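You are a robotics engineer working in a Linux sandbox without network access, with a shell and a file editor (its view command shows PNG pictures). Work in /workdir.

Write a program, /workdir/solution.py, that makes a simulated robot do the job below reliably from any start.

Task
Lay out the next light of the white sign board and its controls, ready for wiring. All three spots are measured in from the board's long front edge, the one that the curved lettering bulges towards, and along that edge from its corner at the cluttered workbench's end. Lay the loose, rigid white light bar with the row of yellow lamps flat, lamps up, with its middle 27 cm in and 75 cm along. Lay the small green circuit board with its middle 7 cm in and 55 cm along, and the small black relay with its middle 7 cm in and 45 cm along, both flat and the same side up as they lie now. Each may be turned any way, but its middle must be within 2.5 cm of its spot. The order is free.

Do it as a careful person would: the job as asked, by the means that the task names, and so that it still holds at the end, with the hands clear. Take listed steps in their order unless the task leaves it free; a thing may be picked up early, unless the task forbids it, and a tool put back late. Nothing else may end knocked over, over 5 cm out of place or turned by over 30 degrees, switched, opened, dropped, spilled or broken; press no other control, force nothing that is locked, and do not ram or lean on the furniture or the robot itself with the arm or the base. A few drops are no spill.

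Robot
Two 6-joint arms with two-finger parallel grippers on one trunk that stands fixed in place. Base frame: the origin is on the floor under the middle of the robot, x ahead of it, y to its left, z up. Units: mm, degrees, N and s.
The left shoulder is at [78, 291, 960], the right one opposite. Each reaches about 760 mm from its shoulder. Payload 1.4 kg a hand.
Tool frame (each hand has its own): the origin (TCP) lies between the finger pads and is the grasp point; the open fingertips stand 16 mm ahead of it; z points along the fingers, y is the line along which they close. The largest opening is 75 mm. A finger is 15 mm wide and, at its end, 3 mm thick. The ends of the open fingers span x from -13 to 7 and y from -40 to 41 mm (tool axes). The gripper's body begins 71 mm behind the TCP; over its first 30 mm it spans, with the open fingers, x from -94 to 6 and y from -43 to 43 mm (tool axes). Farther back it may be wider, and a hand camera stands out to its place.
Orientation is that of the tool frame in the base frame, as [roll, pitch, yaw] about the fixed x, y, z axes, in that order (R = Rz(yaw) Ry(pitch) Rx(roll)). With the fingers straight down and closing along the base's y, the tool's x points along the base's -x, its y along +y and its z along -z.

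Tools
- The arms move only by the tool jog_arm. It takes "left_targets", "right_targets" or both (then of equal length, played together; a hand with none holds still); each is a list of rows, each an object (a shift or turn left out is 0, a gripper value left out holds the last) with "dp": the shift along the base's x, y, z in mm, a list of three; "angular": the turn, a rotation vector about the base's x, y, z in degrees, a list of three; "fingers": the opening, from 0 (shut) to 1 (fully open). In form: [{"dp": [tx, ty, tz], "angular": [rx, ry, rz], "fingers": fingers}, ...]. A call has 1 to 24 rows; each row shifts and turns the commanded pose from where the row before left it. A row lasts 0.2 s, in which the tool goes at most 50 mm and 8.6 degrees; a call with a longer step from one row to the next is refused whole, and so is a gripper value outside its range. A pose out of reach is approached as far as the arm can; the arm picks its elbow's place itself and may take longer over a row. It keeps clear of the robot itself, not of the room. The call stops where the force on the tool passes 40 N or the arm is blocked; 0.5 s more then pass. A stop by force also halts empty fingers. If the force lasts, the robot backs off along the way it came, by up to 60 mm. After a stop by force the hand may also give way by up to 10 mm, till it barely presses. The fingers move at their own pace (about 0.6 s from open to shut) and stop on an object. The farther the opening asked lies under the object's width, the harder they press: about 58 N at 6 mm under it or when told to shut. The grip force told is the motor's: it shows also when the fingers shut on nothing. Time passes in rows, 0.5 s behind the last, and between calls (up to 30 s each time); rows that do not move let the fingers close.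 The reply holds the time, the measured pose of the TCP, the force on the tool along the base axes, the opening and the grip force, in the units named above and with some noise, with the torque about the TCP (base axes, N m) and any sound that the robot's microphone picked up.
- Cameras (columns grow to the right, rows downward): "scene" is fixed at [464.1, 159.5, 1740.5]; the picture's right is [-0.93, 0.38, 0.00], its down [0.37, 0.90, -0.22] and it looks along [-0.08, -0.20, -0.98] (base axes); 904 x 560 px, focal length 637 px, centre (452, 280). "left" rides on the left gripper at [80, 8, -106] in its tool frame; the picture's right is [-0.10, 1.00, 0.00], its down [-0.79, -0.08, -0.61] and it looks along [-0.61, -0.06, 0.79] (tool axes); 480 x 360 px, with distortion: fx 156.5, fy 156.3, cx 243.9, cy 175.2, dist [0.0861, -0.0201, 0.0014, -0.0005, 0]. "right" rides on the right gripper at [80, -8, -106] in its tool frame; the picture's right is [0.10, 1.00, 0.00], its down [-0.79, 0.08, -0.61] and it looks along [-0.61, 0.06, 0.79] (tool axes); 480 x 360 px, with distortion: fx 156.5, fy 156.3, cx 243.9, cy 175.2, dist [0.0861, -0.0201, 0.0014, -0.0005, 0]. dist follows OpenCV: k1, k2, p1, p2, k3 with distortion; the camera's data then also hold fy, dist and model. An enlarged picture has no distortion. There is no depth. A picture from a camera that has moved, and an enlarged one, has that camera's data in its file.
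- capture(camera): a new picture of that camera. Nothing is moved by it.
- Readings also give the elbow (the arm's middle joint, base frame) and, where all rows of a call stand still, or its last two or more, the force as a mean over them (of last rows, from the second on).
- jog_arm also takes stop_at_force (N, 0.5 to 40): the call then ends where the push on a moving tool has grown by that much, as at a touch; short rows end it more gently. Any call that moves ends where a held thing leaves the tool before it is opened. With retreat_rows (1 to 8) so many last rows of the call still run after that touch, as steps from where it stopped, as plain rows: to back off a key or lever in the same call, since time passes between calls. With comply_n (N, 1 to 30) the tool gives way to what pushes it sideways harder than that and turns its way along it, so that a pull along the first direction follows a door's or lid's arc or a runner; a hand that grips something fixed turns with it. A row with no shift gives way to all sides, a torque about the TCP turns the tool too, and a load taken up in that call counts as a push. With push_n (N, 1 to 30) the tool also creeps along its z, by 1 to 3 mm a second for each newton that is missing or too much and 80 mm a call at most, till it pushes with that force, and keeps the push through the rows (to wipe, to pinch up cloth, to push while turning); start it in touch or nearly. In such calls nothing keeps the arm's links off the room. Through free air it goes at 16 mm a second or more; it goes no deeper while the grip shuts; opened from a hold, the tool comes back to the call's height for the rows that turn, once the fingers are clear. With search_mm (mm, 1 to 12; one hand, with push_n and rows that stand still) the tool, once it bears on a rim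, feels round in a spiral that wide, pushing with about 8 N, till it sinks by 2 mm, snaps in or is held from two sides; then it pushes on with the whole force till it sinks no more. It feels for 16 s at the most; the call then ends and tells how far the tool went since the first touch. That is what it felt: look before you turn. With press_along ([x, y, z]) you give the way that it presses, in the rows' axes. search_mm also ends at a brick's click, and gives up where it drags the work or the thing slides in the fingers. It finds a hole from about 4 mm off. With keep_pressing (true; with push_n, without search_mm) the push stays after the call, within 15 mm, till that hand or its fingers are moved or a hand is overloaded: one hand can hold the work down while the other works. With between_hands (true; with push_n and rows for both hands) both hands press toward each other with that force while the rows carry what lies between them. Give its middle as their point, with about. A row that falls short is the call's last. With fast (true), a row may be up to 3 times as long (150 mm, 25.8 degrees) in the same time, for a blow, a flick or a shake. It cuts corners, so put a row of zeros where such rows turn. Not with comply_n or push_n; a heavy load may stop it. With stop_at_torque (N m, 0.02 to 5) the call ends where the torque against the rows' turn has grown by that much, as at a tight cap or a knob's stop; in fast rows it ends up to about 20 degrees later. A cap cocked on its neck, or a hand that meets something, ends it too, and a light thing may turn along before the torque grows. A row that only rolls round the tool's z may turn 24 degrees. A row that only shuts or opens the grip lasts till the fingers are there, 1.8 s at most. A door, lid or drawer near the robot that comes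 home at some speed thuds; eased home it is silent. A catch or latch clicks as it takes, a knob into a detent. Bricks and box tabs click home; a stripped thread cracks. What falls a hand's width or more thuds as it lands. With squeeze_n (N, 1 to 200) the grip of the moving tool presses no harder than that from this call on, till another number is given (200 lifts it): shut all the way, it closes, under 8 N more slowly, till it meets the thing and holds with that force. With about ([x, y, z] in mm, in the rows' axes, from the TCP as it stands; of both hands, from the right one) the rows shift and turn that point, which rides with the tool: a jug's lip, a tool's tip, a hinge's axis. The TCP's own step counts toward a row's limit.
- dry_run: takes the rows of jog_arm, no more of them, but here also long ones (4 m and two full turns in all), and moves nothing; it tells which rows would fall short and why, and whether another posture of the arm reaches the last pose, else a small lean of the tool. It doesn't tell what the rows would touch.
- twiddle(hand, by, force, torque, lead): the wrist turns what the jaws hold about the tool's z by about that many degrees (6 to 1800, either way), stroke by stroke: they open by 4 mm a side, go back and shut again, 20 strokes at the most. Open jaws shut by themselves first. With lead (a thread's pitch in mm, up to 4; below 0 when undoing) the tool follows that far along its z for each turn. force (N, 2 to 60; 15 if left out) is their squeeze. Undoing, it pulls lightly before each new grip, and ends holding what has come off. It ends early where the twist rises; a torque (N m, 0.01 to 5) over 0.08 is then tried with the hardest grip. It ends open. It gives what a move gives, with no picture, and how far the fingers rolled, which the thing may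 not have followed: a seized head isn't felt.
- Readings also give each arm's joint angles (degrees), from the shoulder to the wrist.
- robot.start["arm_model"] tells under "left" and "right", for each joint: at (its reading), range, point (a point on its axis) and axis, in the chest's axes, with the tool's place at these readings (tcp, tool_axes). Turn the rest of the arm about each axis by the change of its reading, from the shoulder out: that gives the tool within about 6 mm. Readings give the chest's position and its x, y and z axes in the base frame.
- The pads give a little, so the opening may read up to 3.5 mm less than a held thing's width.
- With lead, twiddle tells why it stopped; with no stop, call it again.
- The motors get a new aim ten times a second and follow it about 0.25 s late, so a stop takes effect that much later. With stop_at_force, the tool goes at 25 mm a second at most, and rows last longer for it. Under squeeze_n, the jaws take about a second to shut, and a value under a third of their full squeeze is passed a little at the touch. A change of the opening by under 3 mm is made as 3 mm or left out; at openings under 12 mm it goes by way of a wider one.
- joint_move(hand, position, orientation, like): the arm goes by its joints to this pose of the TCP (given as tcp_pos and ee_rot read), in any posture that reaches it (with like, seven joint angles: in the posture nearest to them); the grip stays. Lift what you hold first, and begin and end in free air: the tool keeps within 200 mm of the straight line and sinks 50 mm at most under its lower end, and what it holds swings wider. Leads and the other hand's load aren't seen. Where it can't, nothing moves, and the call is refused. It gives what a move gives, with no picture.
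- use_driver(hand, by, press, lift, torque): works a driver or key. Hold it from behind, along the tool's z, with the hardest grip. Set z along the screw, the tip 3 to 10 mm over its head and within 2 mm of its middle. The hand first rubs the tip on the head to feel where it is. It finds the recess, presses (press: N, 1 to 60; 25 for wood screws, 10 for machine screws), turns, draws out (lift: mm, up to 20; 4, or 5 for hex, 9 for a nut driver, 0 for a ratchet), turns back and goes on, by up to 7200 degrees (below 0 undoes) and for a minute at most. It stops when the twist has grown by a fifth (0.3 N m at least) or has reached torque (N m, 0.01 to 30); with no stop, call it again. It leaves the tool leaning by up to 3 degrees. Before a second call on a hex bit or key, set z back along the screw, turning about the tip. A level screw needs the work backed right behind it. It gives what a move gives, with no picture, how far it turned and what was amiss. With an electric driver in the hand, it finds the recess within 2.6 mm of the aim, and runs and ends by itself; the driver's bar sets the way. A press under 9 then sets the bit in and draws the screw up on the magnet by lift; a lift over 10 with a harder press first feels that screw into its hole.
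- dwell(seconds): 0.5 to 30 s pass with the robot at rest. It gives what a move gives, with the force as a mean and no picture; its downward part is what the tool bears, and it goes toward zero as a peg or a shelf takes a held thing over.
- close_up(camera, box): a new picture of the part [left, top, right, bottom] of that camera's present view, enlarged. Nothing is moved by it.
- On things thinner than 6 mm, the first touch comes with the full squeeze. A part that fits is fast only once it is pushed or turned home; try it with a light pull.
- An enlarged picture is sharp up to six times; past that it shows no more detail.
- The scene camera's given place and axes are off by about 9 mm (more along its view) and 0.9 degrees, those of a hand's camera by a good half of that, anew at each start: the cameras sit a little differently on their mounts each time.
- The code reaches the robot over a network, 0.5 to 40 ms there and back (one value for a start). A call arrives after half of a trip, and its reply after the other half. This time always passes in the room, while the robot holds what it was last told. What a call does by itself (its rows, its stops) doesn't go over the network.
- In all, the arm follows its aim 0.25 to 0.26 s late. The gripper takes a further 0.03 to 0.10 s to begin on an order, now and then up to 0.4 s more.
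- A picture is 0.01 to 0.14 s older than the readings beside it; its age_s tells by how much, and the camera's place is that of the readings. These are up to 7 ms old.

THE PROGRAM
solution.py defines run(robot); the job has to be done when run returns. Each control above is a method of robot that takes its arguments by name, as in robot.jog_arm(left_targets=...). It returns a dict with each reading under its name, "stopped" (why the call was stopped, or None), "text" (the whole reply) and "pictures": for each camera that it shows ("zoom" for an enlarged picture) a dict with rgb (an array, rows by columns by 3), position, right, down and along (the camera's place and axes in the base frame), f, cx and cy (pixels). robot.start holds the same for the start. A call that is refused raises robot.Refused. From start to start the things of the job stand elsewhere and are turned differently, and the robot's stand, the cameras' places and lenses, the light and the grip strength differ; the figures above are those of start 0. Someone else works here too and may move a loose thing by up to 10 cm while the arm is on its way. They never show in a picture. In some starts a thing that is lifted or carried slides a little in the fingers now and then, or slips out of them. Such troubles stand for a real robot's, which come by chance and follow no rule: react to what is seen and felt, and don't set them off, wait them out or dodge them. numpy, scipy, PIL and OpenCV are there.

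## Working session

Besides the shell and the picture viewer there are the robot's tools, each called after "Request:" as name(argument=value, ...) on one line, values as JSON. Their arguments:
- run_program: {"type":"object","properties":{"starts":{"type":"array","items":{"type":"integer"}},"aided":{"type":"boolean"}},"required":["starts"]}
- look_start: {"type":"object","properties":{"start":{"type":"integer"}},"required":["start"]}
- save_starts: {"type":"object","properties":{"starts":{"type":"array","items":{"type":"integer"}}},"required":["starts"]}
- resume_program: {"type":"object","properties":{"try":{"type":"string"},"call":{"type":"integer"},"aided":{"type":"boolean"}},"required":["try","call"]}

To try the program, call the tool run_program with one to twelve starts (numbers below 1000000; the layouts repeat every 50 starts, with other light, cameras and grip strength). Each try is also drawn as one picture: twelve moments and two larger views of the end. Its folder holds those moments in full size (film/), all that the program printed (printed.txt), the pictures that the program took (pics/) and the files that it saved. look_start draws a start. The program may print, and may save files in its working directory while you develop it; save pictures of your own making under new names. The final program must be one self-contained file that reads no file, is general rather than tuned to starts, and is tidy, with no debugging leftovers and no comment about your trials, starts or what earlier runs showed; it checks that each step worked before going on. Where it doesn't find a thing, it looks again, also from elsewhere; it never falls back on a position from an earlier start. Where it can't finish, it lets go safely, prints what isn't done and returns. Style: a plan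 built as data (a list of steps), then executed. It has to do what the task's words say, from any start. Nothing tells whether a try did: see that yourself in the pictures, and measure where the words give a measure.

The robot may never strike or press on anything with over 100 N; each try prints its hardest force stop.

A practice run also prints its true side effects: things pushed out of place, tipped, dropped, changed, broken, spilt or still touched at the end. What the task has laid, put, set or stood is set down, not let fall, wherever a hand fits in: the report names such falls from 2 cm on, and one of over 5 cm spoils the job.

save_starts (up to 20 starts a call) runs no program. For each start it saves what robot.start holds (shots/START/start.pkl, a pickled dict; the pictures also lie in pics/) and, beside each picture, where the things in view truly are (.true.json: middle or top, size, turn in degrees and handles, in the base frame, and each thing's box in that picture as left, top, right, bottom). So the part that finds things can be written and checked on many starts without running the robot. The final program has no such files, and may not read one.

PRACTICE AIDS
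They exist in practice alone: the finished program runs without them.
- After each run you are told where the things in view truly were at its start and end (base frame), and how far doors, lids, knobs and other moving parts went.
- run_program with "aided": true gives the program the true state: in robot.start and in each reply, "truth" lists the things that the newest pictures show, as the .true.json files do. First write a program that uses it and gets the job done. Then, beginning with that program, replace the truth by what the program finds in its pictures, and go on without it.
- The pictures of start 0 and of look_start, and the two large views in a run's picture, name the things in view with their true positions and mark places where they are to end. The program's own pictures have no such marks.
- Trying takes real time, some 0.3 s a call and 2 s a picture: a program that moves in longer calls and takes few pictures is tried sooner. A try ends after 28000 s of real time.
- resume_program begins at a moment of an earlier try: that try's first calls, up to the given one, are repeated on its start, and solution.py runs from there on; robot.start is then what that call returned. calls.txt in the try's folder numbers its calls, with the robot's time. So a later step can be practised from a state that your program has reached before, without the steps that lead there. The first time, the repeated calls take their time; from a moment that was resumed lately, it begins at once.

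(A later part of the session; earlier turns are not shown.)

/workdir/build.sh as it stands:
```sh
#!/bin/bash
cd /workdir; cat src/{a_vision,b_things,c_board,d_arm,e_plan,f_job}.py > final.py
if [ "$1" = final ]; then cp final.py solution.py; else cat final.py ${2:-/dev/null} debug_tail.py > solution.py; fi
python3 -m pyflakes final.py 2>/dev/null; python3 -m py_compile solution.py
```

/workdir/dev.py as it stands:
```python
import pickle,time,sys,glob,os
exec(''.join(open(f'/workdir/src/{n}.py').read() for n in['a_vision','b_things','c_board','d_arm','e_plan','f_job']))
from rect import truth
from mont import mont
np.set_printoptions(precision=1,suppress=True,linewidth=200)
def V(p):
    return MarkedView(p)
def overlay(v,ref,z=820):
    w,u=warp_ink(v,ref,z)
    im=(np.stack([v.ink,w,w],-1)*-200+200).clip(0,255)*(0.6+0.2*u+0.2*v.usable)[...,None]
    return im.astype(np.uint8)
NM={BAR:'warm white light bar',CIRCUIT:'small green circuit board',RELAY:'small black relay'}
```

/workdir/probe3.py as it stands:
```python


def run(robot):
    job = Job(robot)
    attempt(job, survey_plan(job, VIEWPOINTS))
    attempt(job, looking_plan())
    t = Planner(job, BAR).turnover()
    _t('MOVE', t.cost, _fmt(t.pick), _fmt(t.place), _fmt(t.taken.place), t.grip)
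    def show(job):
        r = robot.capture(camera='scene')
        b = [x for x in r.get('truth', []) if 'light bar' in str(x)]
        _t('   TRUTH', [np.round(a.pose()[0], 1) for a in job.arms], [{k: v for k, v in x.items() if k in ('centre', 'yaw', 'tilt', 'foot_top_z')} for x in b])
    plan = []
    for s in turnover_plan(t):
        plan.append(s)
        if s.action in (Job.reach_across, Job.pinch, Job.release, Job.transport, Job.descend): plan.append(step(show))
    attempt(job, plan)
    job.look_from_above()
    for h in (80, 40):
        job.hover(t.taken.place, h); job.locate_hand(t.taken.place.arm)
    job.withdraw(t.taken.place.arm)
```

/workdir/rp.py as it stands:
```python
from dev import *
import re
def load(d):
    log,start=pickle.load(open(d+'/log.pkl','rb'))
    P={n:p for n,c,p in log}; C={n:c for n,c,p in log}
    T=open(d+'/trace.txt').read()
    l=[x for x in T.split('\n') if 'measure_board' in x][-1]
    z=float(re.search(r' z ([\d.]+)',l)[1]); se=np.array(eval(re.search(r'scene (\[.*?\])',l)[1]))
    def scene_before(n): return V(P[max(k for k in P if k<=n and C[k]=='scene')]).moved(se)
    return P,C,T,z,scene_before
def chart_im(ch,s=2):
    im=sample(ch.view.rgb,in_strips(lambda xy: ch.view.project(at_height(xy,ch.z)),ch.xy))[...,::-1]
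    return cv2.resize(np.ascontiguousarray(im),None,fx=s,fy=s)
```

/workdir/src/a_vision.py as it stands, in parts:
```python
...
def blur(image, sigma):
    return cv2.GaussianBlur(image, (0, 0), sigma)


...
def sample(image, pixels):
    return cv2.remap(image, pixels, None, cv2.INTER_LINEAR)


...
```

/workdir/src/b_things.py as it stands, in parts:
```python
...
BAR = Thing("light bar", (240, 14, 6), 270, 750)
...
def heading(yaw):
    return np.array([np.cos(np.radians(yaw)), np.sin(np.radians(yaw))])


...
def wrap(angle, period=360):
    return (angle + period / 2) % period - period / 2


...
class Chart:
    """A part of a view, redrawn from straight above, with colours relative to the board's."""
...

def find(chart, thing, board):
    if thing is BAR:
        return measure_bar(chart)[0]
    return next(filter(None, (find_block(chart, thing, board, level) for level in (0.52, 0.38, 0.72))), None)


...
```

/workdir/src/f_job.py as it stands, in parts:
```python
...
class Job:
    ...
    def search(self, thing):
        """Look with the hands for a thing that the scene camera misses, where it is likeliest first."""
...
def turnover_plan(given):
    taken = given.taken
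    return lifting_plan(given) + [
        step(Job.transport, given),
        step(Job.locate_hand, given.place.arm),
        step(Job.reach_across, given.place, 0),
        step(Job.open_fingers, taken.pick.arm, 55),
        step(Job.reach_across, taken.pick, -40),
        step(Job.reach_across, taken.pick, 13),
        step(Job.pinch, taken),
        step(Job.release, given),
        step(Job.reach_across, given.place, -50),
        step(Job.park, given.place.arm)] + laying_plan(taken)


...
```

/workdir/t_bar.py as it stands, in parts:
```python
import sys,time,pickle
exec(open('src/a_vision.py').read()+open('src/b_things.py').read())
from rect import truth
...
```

View /workdir/runs/017_start20/film.png

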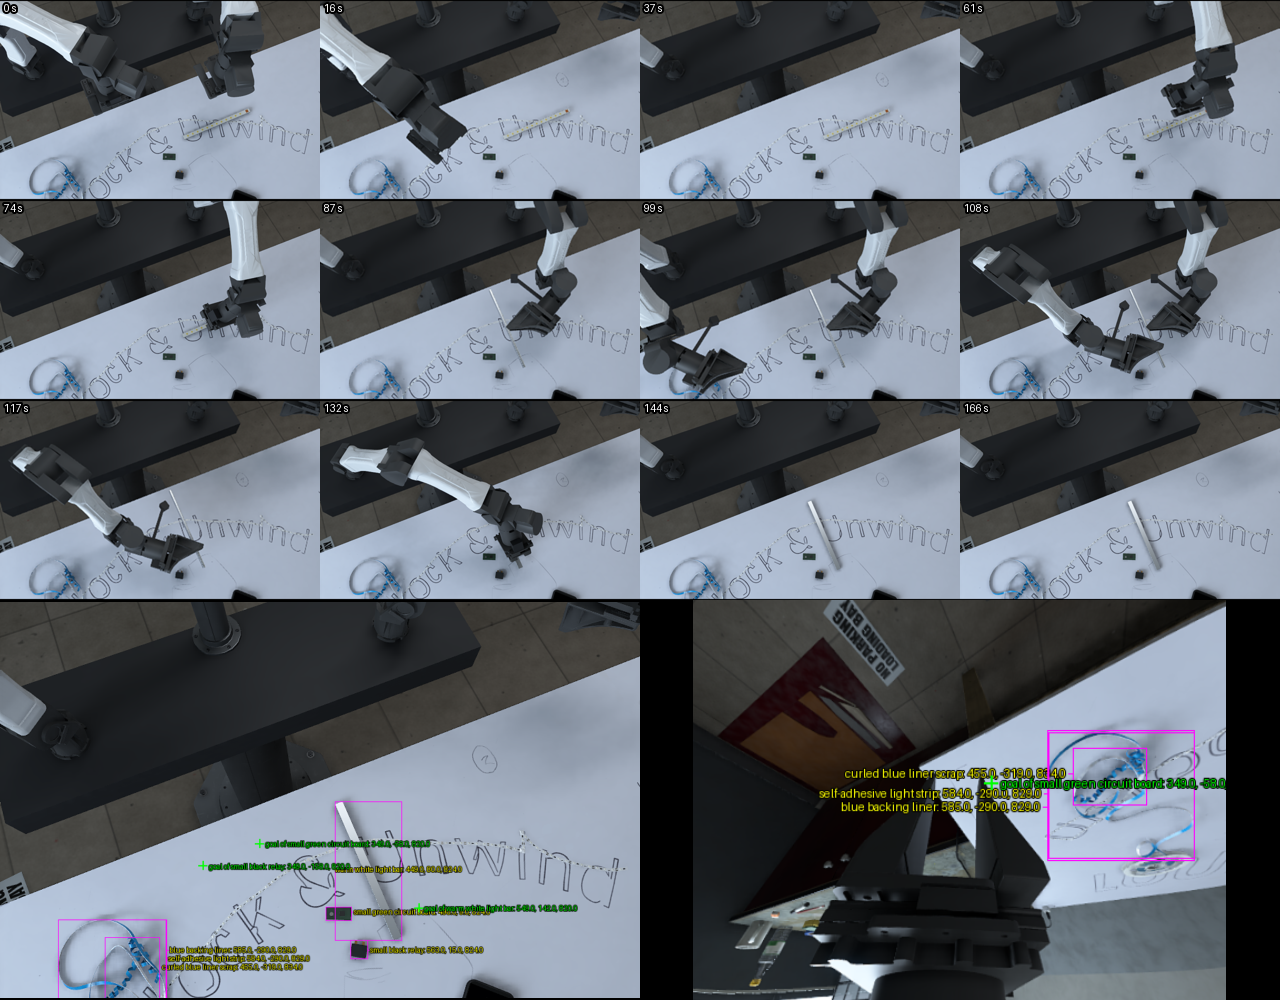

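```bash
cd /workdir && sed -i 's/step(Job.reach_across, taken.pick, 13)/step(Job.reach_across, taken.pick, 4)/' src/f_job.py && ./build.sh debug probe3.py
```

```text
(no output)
```

Request:
run_program(starts=[22,23,24,25,26,27,28,29], aided=true)

```text
start 22: the program ran to its end; ended at 157 s after 101 calls; force stops 0; side effects: none; picture: runs/018_start22/film.png
truly, at the start (base frame, mm): small green circuit board middle [625.0, 14.0, 824.0], turned -93.0 degrees; sign board top [740.0, -100.0, 820.0], turned -90.0 degrees; small black relay middle [568.0, -122.0, 824.0], turned 66.0 degrees; warm white light bar middle [480.0, 19.0, 824.0], turned -90.0 degrees; curled blue liner scrap middle [505.0, -419.0, 834.0], its own corners [[538.0, -492.0, 837.0], [535.0, -389.0, 829.0], [539.0, -387.0, 827.0], [538.0, -487.0, 837.0]], 66% lying open; self-adhesive light strip middle [633.0, -390.0, 829.0], its own corners [[602.0, -395.0, 821.0], [981.0, -255.0, 823.0], [981.0, -255.0, 829.0], [600.0, -400.0, 821.0]], 98% lying open; blue backing liner middle [635.0, -390.0, 829.0], its own corners [[562.0, -379.0, 826.0], [980.0, -254.0, 823.0], [980.0, -254.0, 829.0], [561.0, -383.0, 822.0]], 99% lying open
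truly, at the end (base frame, mm): small green circuit board middle [625.0, 14.0, 824.0], turned -93.0 degrees; sign board top [740.0, -100.0, 820.0], turned -90.0 degrees; small black relay middle [568.0, -122.0, 824.0], turned 66.0 degrees; warm white light bar middle [445.0, -37.0, 824.0], turned 0.0 degrees; curled blue liner scrap middle [505.0, -419.0, 834.0], its own corners [[538.0, -492.0, 837.0], [535.0, -389.0, 829.0], [539.0, -387.0, 827.0], [538.0, -487.0, 837.0]], 66% lying open; self-adhesive light strip middle [633.0, -390.0, 829.0], its own corners [[602.0, -395.0, 821.0], [981.0, -255.0, 823.0], [981.0, -255.0, 829.0], [600.0, -400.0, 821.0]], 98% lying open; blue backing liner middle [635.0, -390.0, 829.0], its own corners [[562.0, -379.0, 826.0], [980.0, -254.0, 823.0], [980.0, -254.0, 829.0], [561.0, -383.0, 822.0]], 99% lying open
truly, parts that move: black smartphone side button slides from 0 (shut) to 1 (open) mm: -0 at the start, -0 to -0 on the way, -0 at the end

start 23: the program ran to its end; ended at 170 s after 106 calls; force stops 0; side effects: none; picture: runs/018_start23/film.png
truly, at the start (base frame, mm): small green circuit board middle [378.0, -78.0, 824.0], turned 39.0 degrees; sign board top [690.0, -100.0, 820.0], turned -90.0 degrees; small black relay middle [545.0, -170.0, 824.0], turned -96.0 degrees; warm white light bar middle [475.0, 123.0, 824.0], turned -90.0 degrees; curled blue liner scrap middle [455.0, -419.0, 834.0], its own corners [[488.0, -492.0, 837.0], [485.0, -389.0, 829.0], [489.0, -387.0, 827.0], [488.0, -487.0, 837.0]], 66% lying open; self-adhesive light strip middle [583.0, -390.0, 829.0], its own corners [[552.0, -395.0, 821.0], [931.0, -255.0, 823.0], [931.0, -255.0, 829.0], [550.0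, -400.0, 821.0]], 98% lying open; blue backing liner middle [585.0, -390.0, 829.0], its own corners [[512.0, -379.0, 826.0], [930.0, -254.0, 823.0], [930.0, -254.0, 829.0], [511.0, -383.0, 822.0]], 99% lying open
truly, at the end (base frame, mm): small green circuit board middle [378.0, -78.0, 824.0], turned 39.0 degrees; sign board top [690.0, -100.0, 820.0], turned -90.0 degrees; small black relay middle [545.0, -170.0, 824.0], turned -96.0 degrees; warm white light bar middle [452.0, 34.0, 824.0], turned 0.0 degrees; curled blue liner scrap middle [455.0, -419.0, 834.0], its own corners [[488.0, -492.0, 837.0], [485.0, -389.0, 829.0], [489.0, -387.0, 827.0], [488.0, -487.0, 837.0]], 66% lying open; self-adhesive light strip middle [583.0, -390.0, 829.0], its own corners [[552.0, -395.0, 821.0], [931.0, -255.0, 823.0], [931.0, -255.0, 829.0], [550.0, -400.0, 821.0]], 98% lying open; blue backing liner middle [585.0, -390.0, 829.0], its own corners [[512.0, -379.0, 826.0], [930.0, -254.0, 823.0], [930.0, -254.0, 829.0], [511.0, -383.0, 822.0]], 99% lying open

start 24: the program ran to its end; ended at 156 s after 101 calls; force stops 0; side effects: none; picture: runs/018_start24/film.png
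truly, at the start (base frame, mm): small green circuit board middle [595.0, 67.0, 824.0], turned -32.0 degrees; sign board top [740.0, 0.0, 820.0], turned -90.0 degrees; small black relay middle [574.0, -135.0, 824.0], turned 180.0 degrees; warm white light bar middle [373.0, 179.0, 823.0], turned -90.0 degrees; curled blue liner scrap middle [505.0, -319.0, 834.0], its own corners [[538.0, -392.0, 837.0], [535.0, -289.0, 829.0], [539.0, -287.0, 827.0], [538.0, -387.0, 837.0]], 66% lying open
truly, at the end (base frame, mm): small green circuit board middle [595.0, 67.0, 824.0], turned -32.0 degrees; sign board top [740.0, 0.0, 820.0], turned -90.0 degrees; small black relay middle [574.0, -135.0, 824.0], turned 180.0 degrees; warm white light bar middle [460.0, -43.0, 824.0], turned 0.0 degrees; curled blue liner scrap middle [505.0, -319.0, 834.0], its own corners [[538.0, -392.0, 837.0], [535.0, -289.0, 829.0], [539.0, -287.0, 827.0], [538.0, -387.0, 837.0]], 66% lying open

start 25: the program ran to its end; ended at 162 s after 102 calls; force stops 0; side effects: none; picture: runs/018_start25/film.png
truly, at the start (base frame, mm): small green circuit board middle [462.0, 132.0, 824.0], turned -100.0 degrees; sign board top [690.0, 0.0, 820.0], turned -90.0 degrees; small black relay middle [565.0, -76.0, 824.0], turned -142.0 degrees; warm white light bar middle [380.0, 170.0, 823.0], turned -90.0 degrees; curled blue liner scrap middle [455.0, -319.0, 834.0], its own corners [[488.0, -392.0, 837.0], [485.0, -289.0, 829.0], [489.0, -287.0, 827.0], [488.0, -387.0, 837.0]], 66% lying open; self-adhesive light strip middle [583.0, -290.0, 829.0], its own corners [[552.0, -295.0, 821.0], [931.0, -155.0, 823.0], [931.0, -155.0, 829.0], [550.0, -300.0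, 821.0]], 98% lying open; blue backing liner middle [585.0, -290.0, 829.0], its own corners [[512.0, -279.0, 826.0], [930.0, -154.0, 823.0], [930.0, -154.0, 829.0], [511.0, -283.0, 822.0]], 99% lying open
truly, at the end (base frame, mm): small green circuit board middle [462.0, 132.0, 824.0], turned -100.0 degrees; sign board top [690.0, 0.0, 820.0], turned -90.0 degrees; small black relay middle [565.0, -76.0, 824.0], turned -142.0 degrees; warm white light bar middle [446.0, 44.0, 824.0], turned 0.0 degrees; curled blue liner scrap middle [455.0, -319.0, 834.0], its own corners [[488.0, -392.0, 837.0], [485.0, -289.0, 829.0], [489.0, -287.0, 827.0], [488.0, -387.0, 837.0]], 66% lying open

start 26: the program ran to its end; ended at 160 s after 89 calls; force stops 0; side effects: led bar on the floor; chip was pushed out of place; chip was pushed out of place; led bar was dropped, not set down; picture: runs/018_start26/film.png
truly, at the start (base frame, mm): small green circuit board middle [694.0, 57.0, 824.0], turned -156.0 degrees; sign board top [790.0, -50.0, 820.0], turned -90.0 degrees; small black relay middle [689.0, -17.0, 824.0], turned -173.0 degrees; warm white light bar middle [409.0, 217.0, 823.0], turned -90.0 degrees
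truly, at the end (base frame, mm): 
Breaking off: the light bar is not in the fingers

start 27: the program ran to its end; ended at 158 s after 103 calls; force stops 0; side effects: none; picture: runs/018_start27/film.png
truly, at the start (base frame, mm): small green circuit board middle [615.0, 0.0, 824.0], turned -153.0 degrees; sign board top [740.0, 0.0, 820.0], turned -90.0 degrees; small black relay middle [552.0, -110.0, 824.0], turned -23.0 degrees; warm white light bar middle [358.0, 134.0, 823.0], turned -90.0 degrees; curled blue liner scrap middle [505.0, -319.0, 834.0], its own corners [[538.0, -392.0, 837.0], [535.0, -289.0, 829.0], [539.0, -287.0, 827.0], [538.0, -387.0, 837.0]], 66% lying open
truly, at the end (base frame, mm): small green circuit board middle [615.0, 0.0, 824.0], turned -153.0 degrees; sign board top [740.0, 0.0, 820.0], turned -90.0 degrees; small black relay middle [552.0, -110.0, 824.0], turned -23.0 degrees; warm white light bar middle [462.0, 37.0, 824.0], turned -180.0 degrees; curled blue liner scrap middle [505.0, -319.0, 834.0], its own corners [[538.0, -392.0, 837.0], [535.0, -289.0, 829.0], [539.0, -287.0, 827.0], [538.0, -387.0, 837.0]], 66% lying open

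start 28: the program ran to its end; ended at 121 s after 73 calls; force stops 0; side effects: led bar was dropped, not set down; warm white light bar was let fall 9 cm into its place; picture: runs/018_start28/film.png
truly, at the start (base frame, mm): small green circuit board middle [623.0, -12.0, 824.0], turned -58.0 degrees; sign board top [790.0, -50.0, 820.0], turned -90.0 degrees; small black relay middle [642.0, -97.0, 824.0], turned 48.0 degrees; warm white light bar middle [509.0, 208.0, 823.0], turned -90.0 degrees; curled blue liner scrap middle [555.0, -369.0, 834.0], its own corners [[588.0, -442.0, 837.0], [585.0, -339.0, 829.0], [589.0, -337.0, 827.0], [588.0, -437.0, 837.0]], 66% lying open
truly, at the end (base frame, mm): small green circuit board middle [623.0, -12.0, 824.0], turned -58.0 degrees; sign board top [790.0, -50.0, 820.0], turned -90.0 degrees; small black relay middle [642.0, -97.0, 824.0], turned 48.0 degrees; warm white light bar middle [459.0, -31.0, 824.0], turned -177.0 degrees; curled blue liner scrap middle [555.0, -369.0, 834.0], its own corners [[588.0, -442.0, 837.0], [585.0, -339.0, 829.0], [589.0, -337.0, 827.0], [588.0, -437.0, 837.0]], 66% lying open
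Breaking off: the left arm stopped in row 13 (left hand): the held thing left the tool; the commanded pose is now the measured one

start 29: the program ran to its end; ended at 152 s after 88 calls; force stops 1, the hardest at 40 N; side effects: led bar was dropped, not set down; warm white light bar was let fall 5 cm into its place; picture: runs/018_start29/film.png
truly, at the start (base frame, mm): small green circuit board middle [550.0, -77.0, 824.0], turned 18.0 degrees; sign board top [740.0, -100.0, 820.0], turned -90.0 degrees; small black relay middle [501.0, -189.0, 824.0], turned 3.0 degrees; warm white light bar middle [405.0, 104.0, 823.0], turned -90.0 degrees; curled blue liner scrap middle [505.0, -419.0, 834.0], its own corners [[538.0, -492.0, 837.0], [535.0, -389.0, 829.0], [539.0, -387.0, 827.0], [538.0, -487.0, 837.0]], 66% lying open; self-adhesive light strip middle [633.0, -390.0, 829.0], its own corners [[602.0, -395.0, 821.0], [981.0, -255.0, 823.0], [981.0, -255.0, 829.0], [600.0, -400.0, 821.0]], 98% lying open; blue backing liner middle [635.0, -390.0, 829.0], its own corners [[562.0, -379.0, 826.0], [980.0, -254.0, 823.0], [980.0, -254.0, 829.0], [561.0, -383.0, 822.0]], 99% lying open
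truly, at the end (base frame, mm): small green circuit board middle [550.0, -77.0, 824.0], turned 18.0 degrees; sign board top [740.0, -100.0, 820.0], turned -90.0 degrees; small black relay middle [501.0, -189.0, 824.0], turned 3.0 degrees; warm white light bar middle [431.0, 110.0, 824.0], turned -172.0 degrees; curled blue liner scrap middle [505.0, -419.0, 834.0], its own corners [[538.0, -492.0, 837.0], [535.0, -389.0, 829.0], [539.0, -387.0, 827.0], [538.0, -487.0, 837.0]], 66% lying open; self-adhesive light strip middle [633.0, -390.0, 829.0], its own corners [[602.0, -395.0, 821.0], [981.0, -255.0, 823.0], [981.0, -255.0, 829.0], [600.0, -400.0, 821.0]], 98% lying open; blue backing liner middle [635.0, -390.0, 829.0], its own corners [[562.0, -379.0, 826.0], [980.0, -254.0, 823.0], [980.0, -254.0, 829.0], [561.0, -383.0, 822.0]], 99% lying open
Breaking off: the light bar is not in the fingers
While clearing the board: the right arm stopped in row 1 (right hand): the force on the tool passed its limit at 40 N (the readings are from after the stop); the commanded pose is now the measured one
```

```bash
cd /workdir && cat > t18.py <<'EOF'
import re,sys,glob
for d in sorted(glob.glob(f'runs/{sys.argv[1]}_start*')):
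    L=open(d+'/trace.txt').read().split('\n'); print('==',d[5:], [re.sub(r'Grip.*behind','b',l)[:110] for l in L if l.startswith('MOVE')])
    for i,l in enumerate(L):
        if 'TROUBLE' in l: print('   T',l[:80])
        if 'TRUTH' in l and re.search(r'reach_across.*( 0 | 4 |13 )|pinch light|release|descend right|descend left@\[510',L[i-2]+L[i-1]):
            n=[round(float(x)) for x in re.findall(r'-?\d+\.?\d*',l)]
            tag=[x for x in (L[i-1],L[i-2]) if re.match(r' *\d+ \w',x)][0].split()
            if n[2]>900 and (n[5]>900 or 1) and tag[1] in('pinch','descend') : print('  ',tag[1],n, tag[-2])
EOF
python3 t18.py 018; grep -A22 'reach_across right.* 4' runs/018_start29/trace.txt | sed -E 's/array//g'| cut -c1-160
```

```text
== 018_start22 ['MOVE 63.86759581881533 left@[479.6  16.1] yaw -90 lean 25 roll 0 left@[450 -40] yaw 0 lean 25 roll 0 right@[51']
   pinch [452, -42, 956, 510, -36, 954, 449, -37, 951, -1, 88, 941, 961] 13.0
   descend [231, 520, 971, 510, -40, 829, 445, -37, 824, 0, 179, 820, 829] 13.0
== 018_start23 ['MOVE 78.50522648083623 left@[474.4 130. ] yaw -90 lean 25 roll 0 left@[450  40] yaw 0 lean 25 roll 0 right@[51']
   pinch [453, 38, 953, 511, 45, 955, 449, 30, 945, 2, 89, 936, 954] 13.2
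   descend [231, 522, 971, 511, 41, 825, 452, 34, 829, 0, 177, 820, 838] 13.2
== 018_start24 ['MOVE 54.390243902439025 left@[374.  182.8] yaw -90 lean 25 roll 0 left@[450 -40] yaw 0 lean 25 roll 0 right@[5']
   pinch [451, -42, 955, 511, -35, 954, 451, -49, 948, 0, 89, 934, 962] 13.1
   descend [230, 521, 972, 511, -39, 825, 460, -43, 824, 0, 178, 820, 829] 13.1
== 018_start25 ['MOVE 58.4390243902439 left@[382.3 166.1] yaw -90 lean 25 roll 0 left@[450  40] yaw 0 lean 25 roll 0 right@[510']
   pinch [452, 37, 956, 511, 44, 954, 447, 45, 954, -4, 91, 940, 969] 13.4
   descend [229, 520, 969, 511, 41, 827, 446, 44, 827, 0, 177, 820, 835] 13.4
== 018_start26 ['MOVE 51.46341463414634 left@[412.1 219.8] yaw 90 lean 25 roll 0 left@[450   0] yaw 0 lean 25 roll 0 right@[510']
   T    TROUBLE the light bar is not in the fingers
== 018_start27 ['MOVE 52.926829268292686 right@[354.2 133.5] yaw 90 lean 25 roll 0 right@[450  40] yaw 0 lean 25 roll 0 left@[5']
   descend [228, 526, 966, 354, 135, 820, 358, 134, 823, -90, 0, 820, 826] 34.0
   pinch [511, 35, 946, 452, 40, 950, 463, 48, 944, 180, 91, 935, 953] 13.6
== 018_start28 ['MOVE 52.4390243902439 left@[507.3 212.6] yaw 91 lean 25 roll 0 left@[450   0] yaw 0 lean 25 roll 0 right@[510 ']
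   T    TROUBLE the left arm stopped in row 13 (left hand): the held thing left the t
== 018_start29 ['MOVE 55.36585365853659 right@[403.1 102.8] yaw 91 lean 25 roll 0 right@[450  80] yaw 0 lean 25 roll 0 left@[51']
   descend [230, 522, 973, 403, 103, 828, 405, 104, 823, -90, 0, 820, 826] 33.8
   T    TROUBLE the light bar is not in the fingers
```

View /workdir/runs/018_start26/film.png

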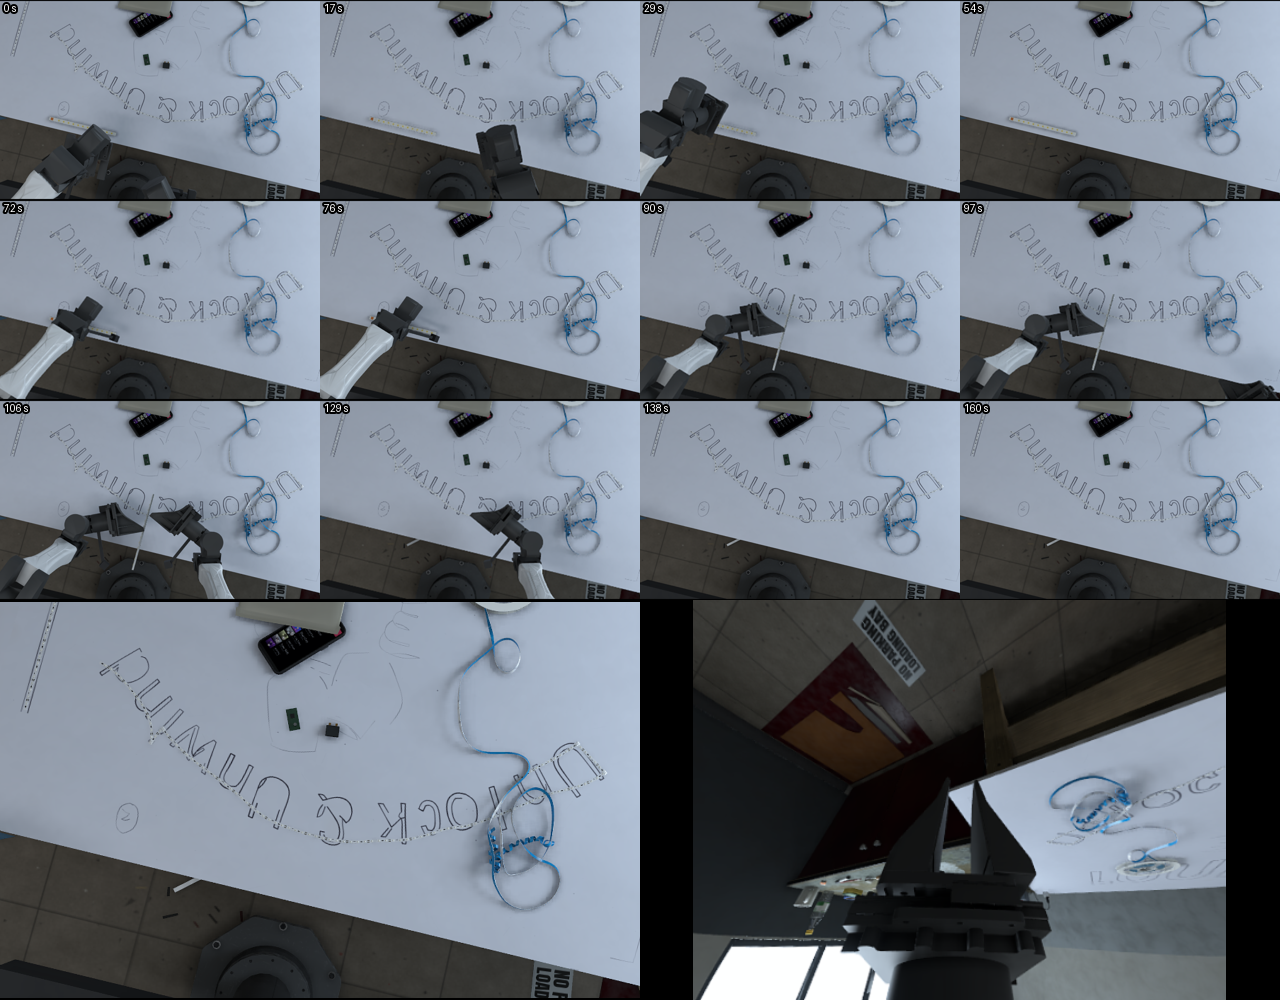

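```bash
cd /workdir && for s in 26 28 29; do echo == $s; sed -n '/transport/,$p' runs/018_start$s/trace.txt | sed -E 's/array//g; s/ \| err.*op/ op/; s/, +/,/g; s/.(centre|yaw|tilt|foot_top_z).: //g' | grep -v -E '^ +reg' | cut -c1-135 | awk '/TROUBLE/{t=1} t{n++} n<9' | tail -19; done
```

```text
== 26
      . 58 right 24 [147.  139.5 -13.6] [382.1,-384.7,974.1] [135.5,20.6,147.1] 55.0 [-0.5,-0.3,1.7]
      . 59 right 24 [ 93.6 238.8 -22.6] [474.1,-144.6,950.3] [97.5,4.2,151.4] 55.0 [-5.1,-0.7,2.5]
      . 60 right 7 [32.3 81.6 -3.8] [506.6,-61.8,946.9] [92.0,-0.3,153.3] 55.0 [-5.8,-3.0,2.9]
 60 reach_across right@[510   0] yaw 0 lean 25 roll 0 -40 op 55.0 0.1
   TRUTH [([450. ,-0.1,948.8]),([510.3,-38.8,953. ])] [{[446.0,2.0,941.0],178.0,89,[929.0,953.0]}]
 61 show 
      . 62 right 3 [-0.2 42.8 -0.4] [506.6,-18.9,946.3] [91.5,-0.3,153.4] 55.0 [-1.8,-1.4,0.2]
 62 reach_across right@[510   0] yaw 0 lean 25 roll 0 4 op 55.0 0.0
   TRUTH [([450. ,-0.1,948.8]),([510.3,4.1,952.5])] [{[446.0,2.0,941.0],178.0,89,[929.0,953.0]}]
 63 show 
      . 64 right 4 [0 0 0] [507.0,-19.1,946.7] [91.5,-0.3,153.5] 0.0 [-2.3,0.1,1.5]
   TROUBLE the light bar is not in the fingers
 64 pinch light bar | h 130.2 perr [  0.6   3.9 130.2] op 0.0 0.0
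      . 65 left 21 [   0.     0.  -120.1] [447.0,14.2,864.8] [-89.8,0.6,-156.9] 13.3 [-3.2,0.7,6.6]
      . 66 left 1 [-0.2  0.2 -4. ] [447.2,13.9,865.3] [-89.2,1.0,-157.2] 13.3 [-4.9,1.5,7.1]
      . 67 left 1 [-0.3  0.3 -4. ] [446.9,13.4,865.3] [-89.1,1.3,-157.9] 13.3 [-4.6,1.2,8.7]
      ! 68 None ['the left forearm leant on something,up to 5 N']
      . 68 left 1 [-0.   0.6 -4. ] [446.2,13.8,865.7] [-88.5,1.5,-158.3] 13.3 [-4.8,1.2,10.5]
      ! 69 None ['the left forearm leant on something,up to 11 N']
== 28
 49 transport 
   TRUTH [([451.1,3.3,850.7]),([ 235.2,-510. ,980.2])] [{[458.0,9.0,837.0],179.0,3,[834.0,841.0]}]
 50 show 
 52 locate_hand left | h 18.2 op 13.0 16.3 shift [ 1.7 19.9 -6.8] skew [ 3.8  3.1 -0.3]
      ! 53 stopped in row 13 (left hand): the held thing left the tool; the commanded pose is now the measured one []
      . 53 left 14 [-5.5  3.7 93.2] [448.6,-8.1,961.6] [-92.5,6.3,-153.4] 0.0 [0.5,-0.7,-0.6]
   TROUBLE the left arm stopped in row 13 (left hand): the held thing left the tool; the commanded pose is now the measured one
 53 reach_across left@[450   0] yaw 0 lean 25 roll 0 0 op 0.0 11.6
      . 54 left 3 [0 0 0] [448.4,-8.2,961.6] [-92.5,6.3,-153.4] 20.1 [0.0,-0.2,-0.5]
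      . 55 left 24 [-159.5  466.5   28.1] [289.8,456.6,988.1] [-161.3,18.0,-145.6] 20.1 [-1.1,-3.8,-3.4]
      . 56 left 5 [-59.   47.    4.6] [229.2,501.4,995.2] [-175.4,10.5,-144.1] 20.1 [-0.2,-3.0,-3.4]
      . 57 right 1 [ -4.6  -9.2 -11.3] [235.2,-528.5,978.7] [-177.0,10.4,146.1] 49.9 [3.3,-3.9,2.2]
      . 59 right 24 [237.4 343.4 -54.1] [467.2,-186.0,925.5] [-176.0,20.5,175.8] 49.9 [-5.6,-1.7,-2.1]
      . 60 right 8 [ 21.5 163.8 -14.4] [494.5,-23.3,909.6] [-177.0,23.6,-177.9] 49.9 [6.8,5.4,2.5]
== 29
      . 60 left 3 [0 0 0] [236.2,521.1,984.4] [179.7,10.5,-144.7] 55.1 [0.1,0.8,-0.2]
      . 61 left 24 [ 180.1 -147.3  -15.5] [415.5,375.4,973.5] [-126.4,18.1,-146.6] 55.1 [0.2,3.1,2.3]
      . 62 left 20 [  96.8 -240.2  -22.9] [510.8,134.3,948.1] [-89.0,-0.4,-154.5] 55.1 [-4.2,0.6,2.3]
 62 reach_across left@[510  80] yaw 0 lean 25 roll 0 -40 op 55.1 0.2
   TRUTH [([508.3,119.1,954. ]),([452.6,79.3,955. ])] [{[445.0,69.0,953.0],-179.0,89,[946.0,961.0]}]
 63 show 
      . 64 left 3 [  1.5 -43.1   2.5] [512.8,91.8,947.3] [-89.5,-0.5,-154.1] 55.1 [-2.6,1.9,1.9]
 64 reach_across left@[510  80] yaw 0 lean 25 roll 0 4 op 55.1 0.1
   TRUTH [([510.5,76.6,953. ]),([452.6,79.3,955. ])] [{[445.0,69.0,953.0],-179.0,89,[946.0,961.0]}]
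 65 show 
      . 66 left 4 [0 0 0] [513.4,91.4,947.3] [-89.6,-0.4,-154.2] 0.0 [-1.4,1.1,1.0]
   TROUBLE the light bar is not in the fingers
 66 pinch light bar | h 126.7 perr [  1.   -3.8 126.7] op 0.0 33.4
      . 67 left 3 [0 0 0] [513.5,91.1,946.5] [-89.8,-0.3,-154.2] 20.0 [-0.8,0.5,-1.0]
      . 68 left 24 [-245.3  404.9   32.4] [270.5,492.4,979.8] [-169.4,14.2,-145.6] 20.0 [0.7,-2.1,-2.9]
      . 69 left 4 [-34.2  27.9   0.9] [236.2,520.5,983.4] [-179.9,10.8,-144.4] 20.0 [-4.0,-3.4,-3.9]
      ! 70 None ['the right forearm leant on something,up to 36 N']
      . 70 right 21 [   0.     0.  -122.8] [458.9,56.9,861.0] [89.9,1.2,154.5] 13.1 [-17.1,-8.7,22.4]
      ! 71 None ['the right forearm leant on something,up to 41 N']
```

```bash
cd /workdir && cat > t19.py <<'EOF'
from rp import *
S={'017_start20':(449,80,-1),'017_start21':(464,4,0),'018_start22':(445,-37,0),'018_start23':(452,34,0),'018_start24':(460,-43,0),'018_start25':(446,44,0),'018_start27':(462,37,0),'018_start28':(459,-31,3),'018_start29':(431,110,8)}
if __name__=='__main__':
    rows=[[],[],[]]
    for d,(x,y,yaw) in S.items():
        P,C,T,z,sb=load('runs/'+d); n=max(P)
        ch=Chart(sb(n),z,(x-150,y-38),(x+150,y+38))
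        rows[0].append(chart_im(ch,2))
        rows[1].append(cv2.resize(cv2.cvtColor((np.clip(ch.warm*500+100,0,255)).astype(np.uint8),cv2.COLOR_GRAY2BGR),None,fx=2,fy=2))
    cv2.imwrite('my/a.png',np.vstack([np.hstack(r) for r in rows[:2]]))
EOF
python3 t19.py
```

```text
(no output)
```

View /workdir/my/a.png

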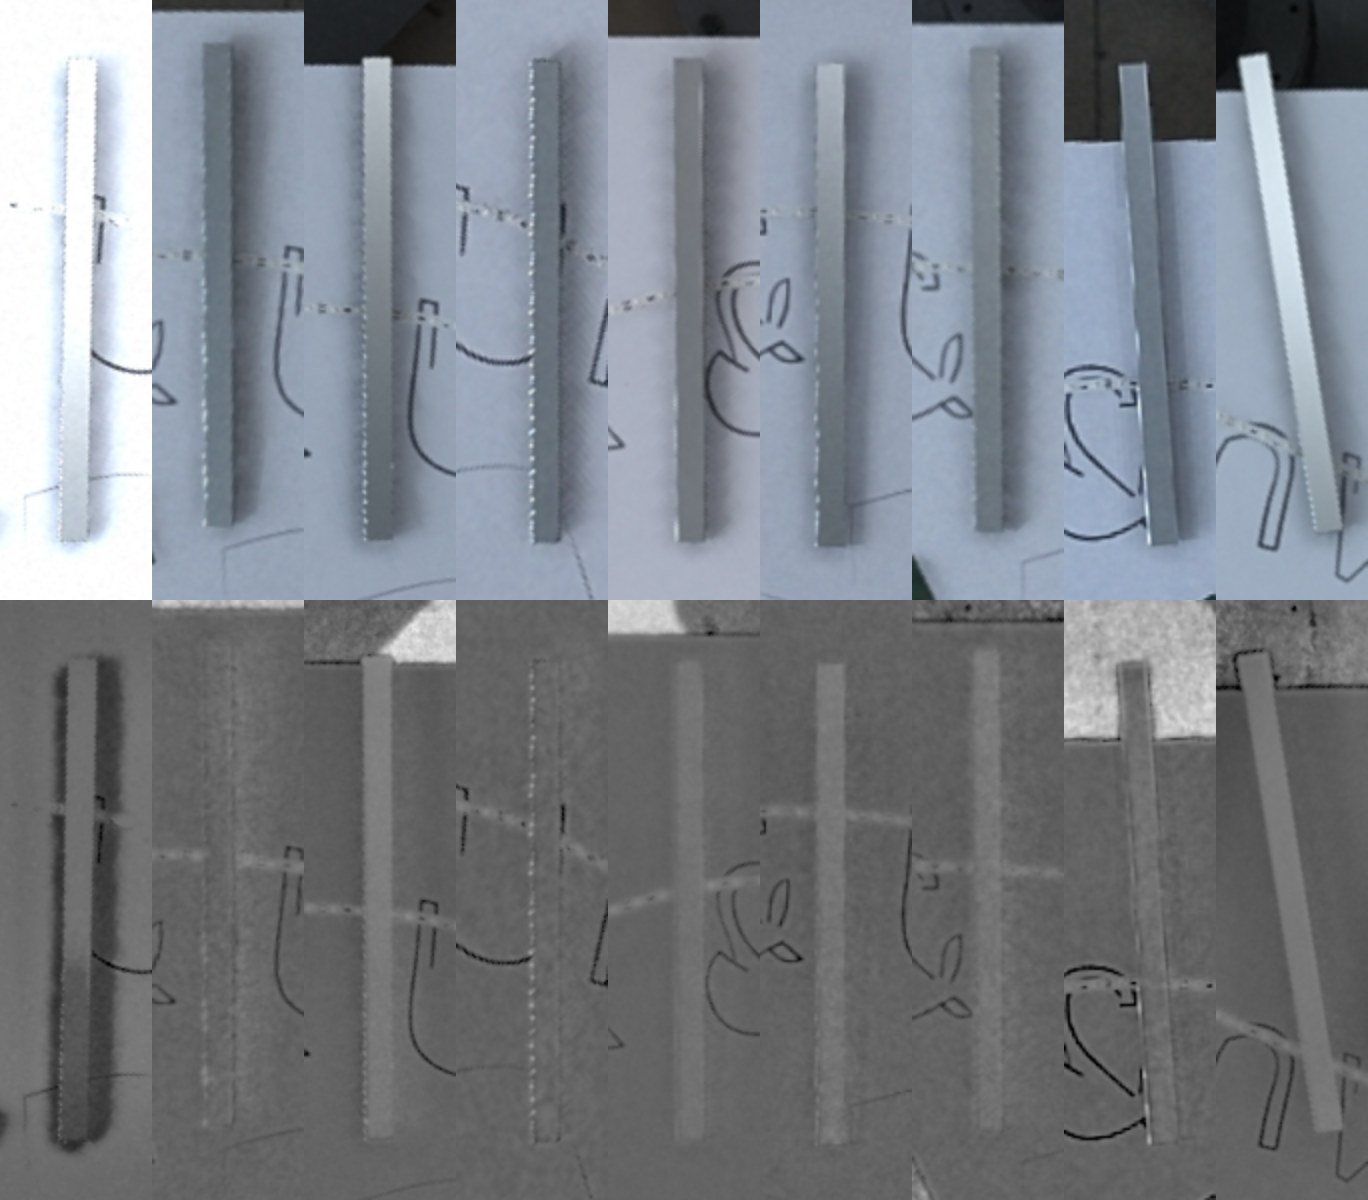

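```bash
cd /workdir && python3 - <<'EOF'
def sub(f,a,b):
    s=open(f).read(); assert s.count(a)==1,(f,a,s.count(a)); open(f,'w').write(s.replace(a,b))
f='src/b_things.py'
sub(f,'''def find(chart, thing, board):
''','''def strip_scores(chart, yaw):
    """Places on a grid turned by the yaw, and how like the middle of a plain strip of the bar's size each is."""
    radius = np.linalg.norm(chart.seen.shape) * chart.step / 2
    steps = np.arange(-radius, radius, dtype=np.float32)
    xy = chart.xy.mean((0, 1)) + steps[:, None, None] * heading(yaw + 90) + steps[:, None] * heading(yaw)
    light = sample(np.where(chart.seen, chart.light, 0), ((xy - chart.low) / chart.step)[..., ::-1].astype(np.float32))
    slope = np.gradient(cv2.blur(np.log(light + 0.05), (15, 1)), axis=0)
    edges = cv2.blur(np.tanh((slope / 0.02) ** 2), (BAR.size[0], 1))
    sides = np.minimum(*(np.roll(edges, shift * BAR.size[1] // 2, 0) for shift in (-1, 1)))
    return xy, cv2.blur(sides, (1, 3)) - cv2.blur(edges, (1, 7))


def find(chart, thing, board):
''')
EOF
cat > t20.py <<'EOF'
from rp import *
from t19 import S
S=dict(S); S['014_start31']=(433,249,-87)
def best(ch):
    out=[]
    for yaw in range(0,180):
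        xy,s=strip_scores(ch,yaw); i=np.unravel_index(s.argmax(),s.shape); out.append((s[i],xy[i],yaw))
    return sorted(out,key=lambda o:-o[0])
for d,(x,y,yaw) in S.items():
    P,C,T,z,sb=load('runs/'+d); n=max(P)
    t0=time.time()
    ch=Chart(sb(n),z+7,(280,-300),(800,450))
    o=best(ch); b=o[0]; other=next(q for q in o if abs(wrap(q[2]-b[2],180))>12)
    print(d,(x,y,yaw),'%.2f'%b[0],b[1],b[2],'| next %.2f'%other[0],other[1],other[2],'%.1fs'%(time.time()-t0))
EOF
python3 t20.py
```

```text
bash: 13452 Killed                     python3 t20.py
```

```bash
cd /workdir && sed -i 's/xy\[i\],yaw/xy[i].copy(),yaw/' t20.py && python3 t20.py
```

```text
017_start20 (449, 80, -1) 0.77 [449.9  79.2] 179 | next 0.21 [ 451.3 -214.2] 28 5.0s
017_start21 (464, 4, 0) 0.84 [452.2   1. ] 0 | next 0.20 [ 544.9 -236.9] 28 4.9s
018_start22 (445, -37, 0) 0.87 [448.2 -40. ] 0 | next 0.33 [287.8 164. ] 90 5.1s
018_start23 (452, 34, 0) 0.92 [455.2  43. ] 0 | next 0.21 [ 824.2 -310.2] 144 5.1s
018_start24 (460, -43, 0) 0.89 [286.8 333. ] 90 | next 0.84 [466.2 -39.3] 1 5.2s
018_start25 (446, 44, 0) 0.70 [445.8  41.3] 1 | next 0.21 [ 415.2 -237.9] 28 5.2s
018_start27 (462, 37, 0) 0.85 [457.8  37.5] 1 | next 0.50 [286.1 346.6] 91 5.2s
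018_start28 (459, -31, 3) 0.87 [455.  -26.2] 4 | next 0.19 [ 592.9 -237.2] 29 5.0s
018_start29 (431, 110, 8) 0.92 [426.4 108.7] 9 | next 0.31 [285.8 247.6] 91 5.1s
014_start31 (433, 249, -87) 0.57 [429.  260.4] 93 | next 0.18 [705.2 207.4] 44 4.7s
```

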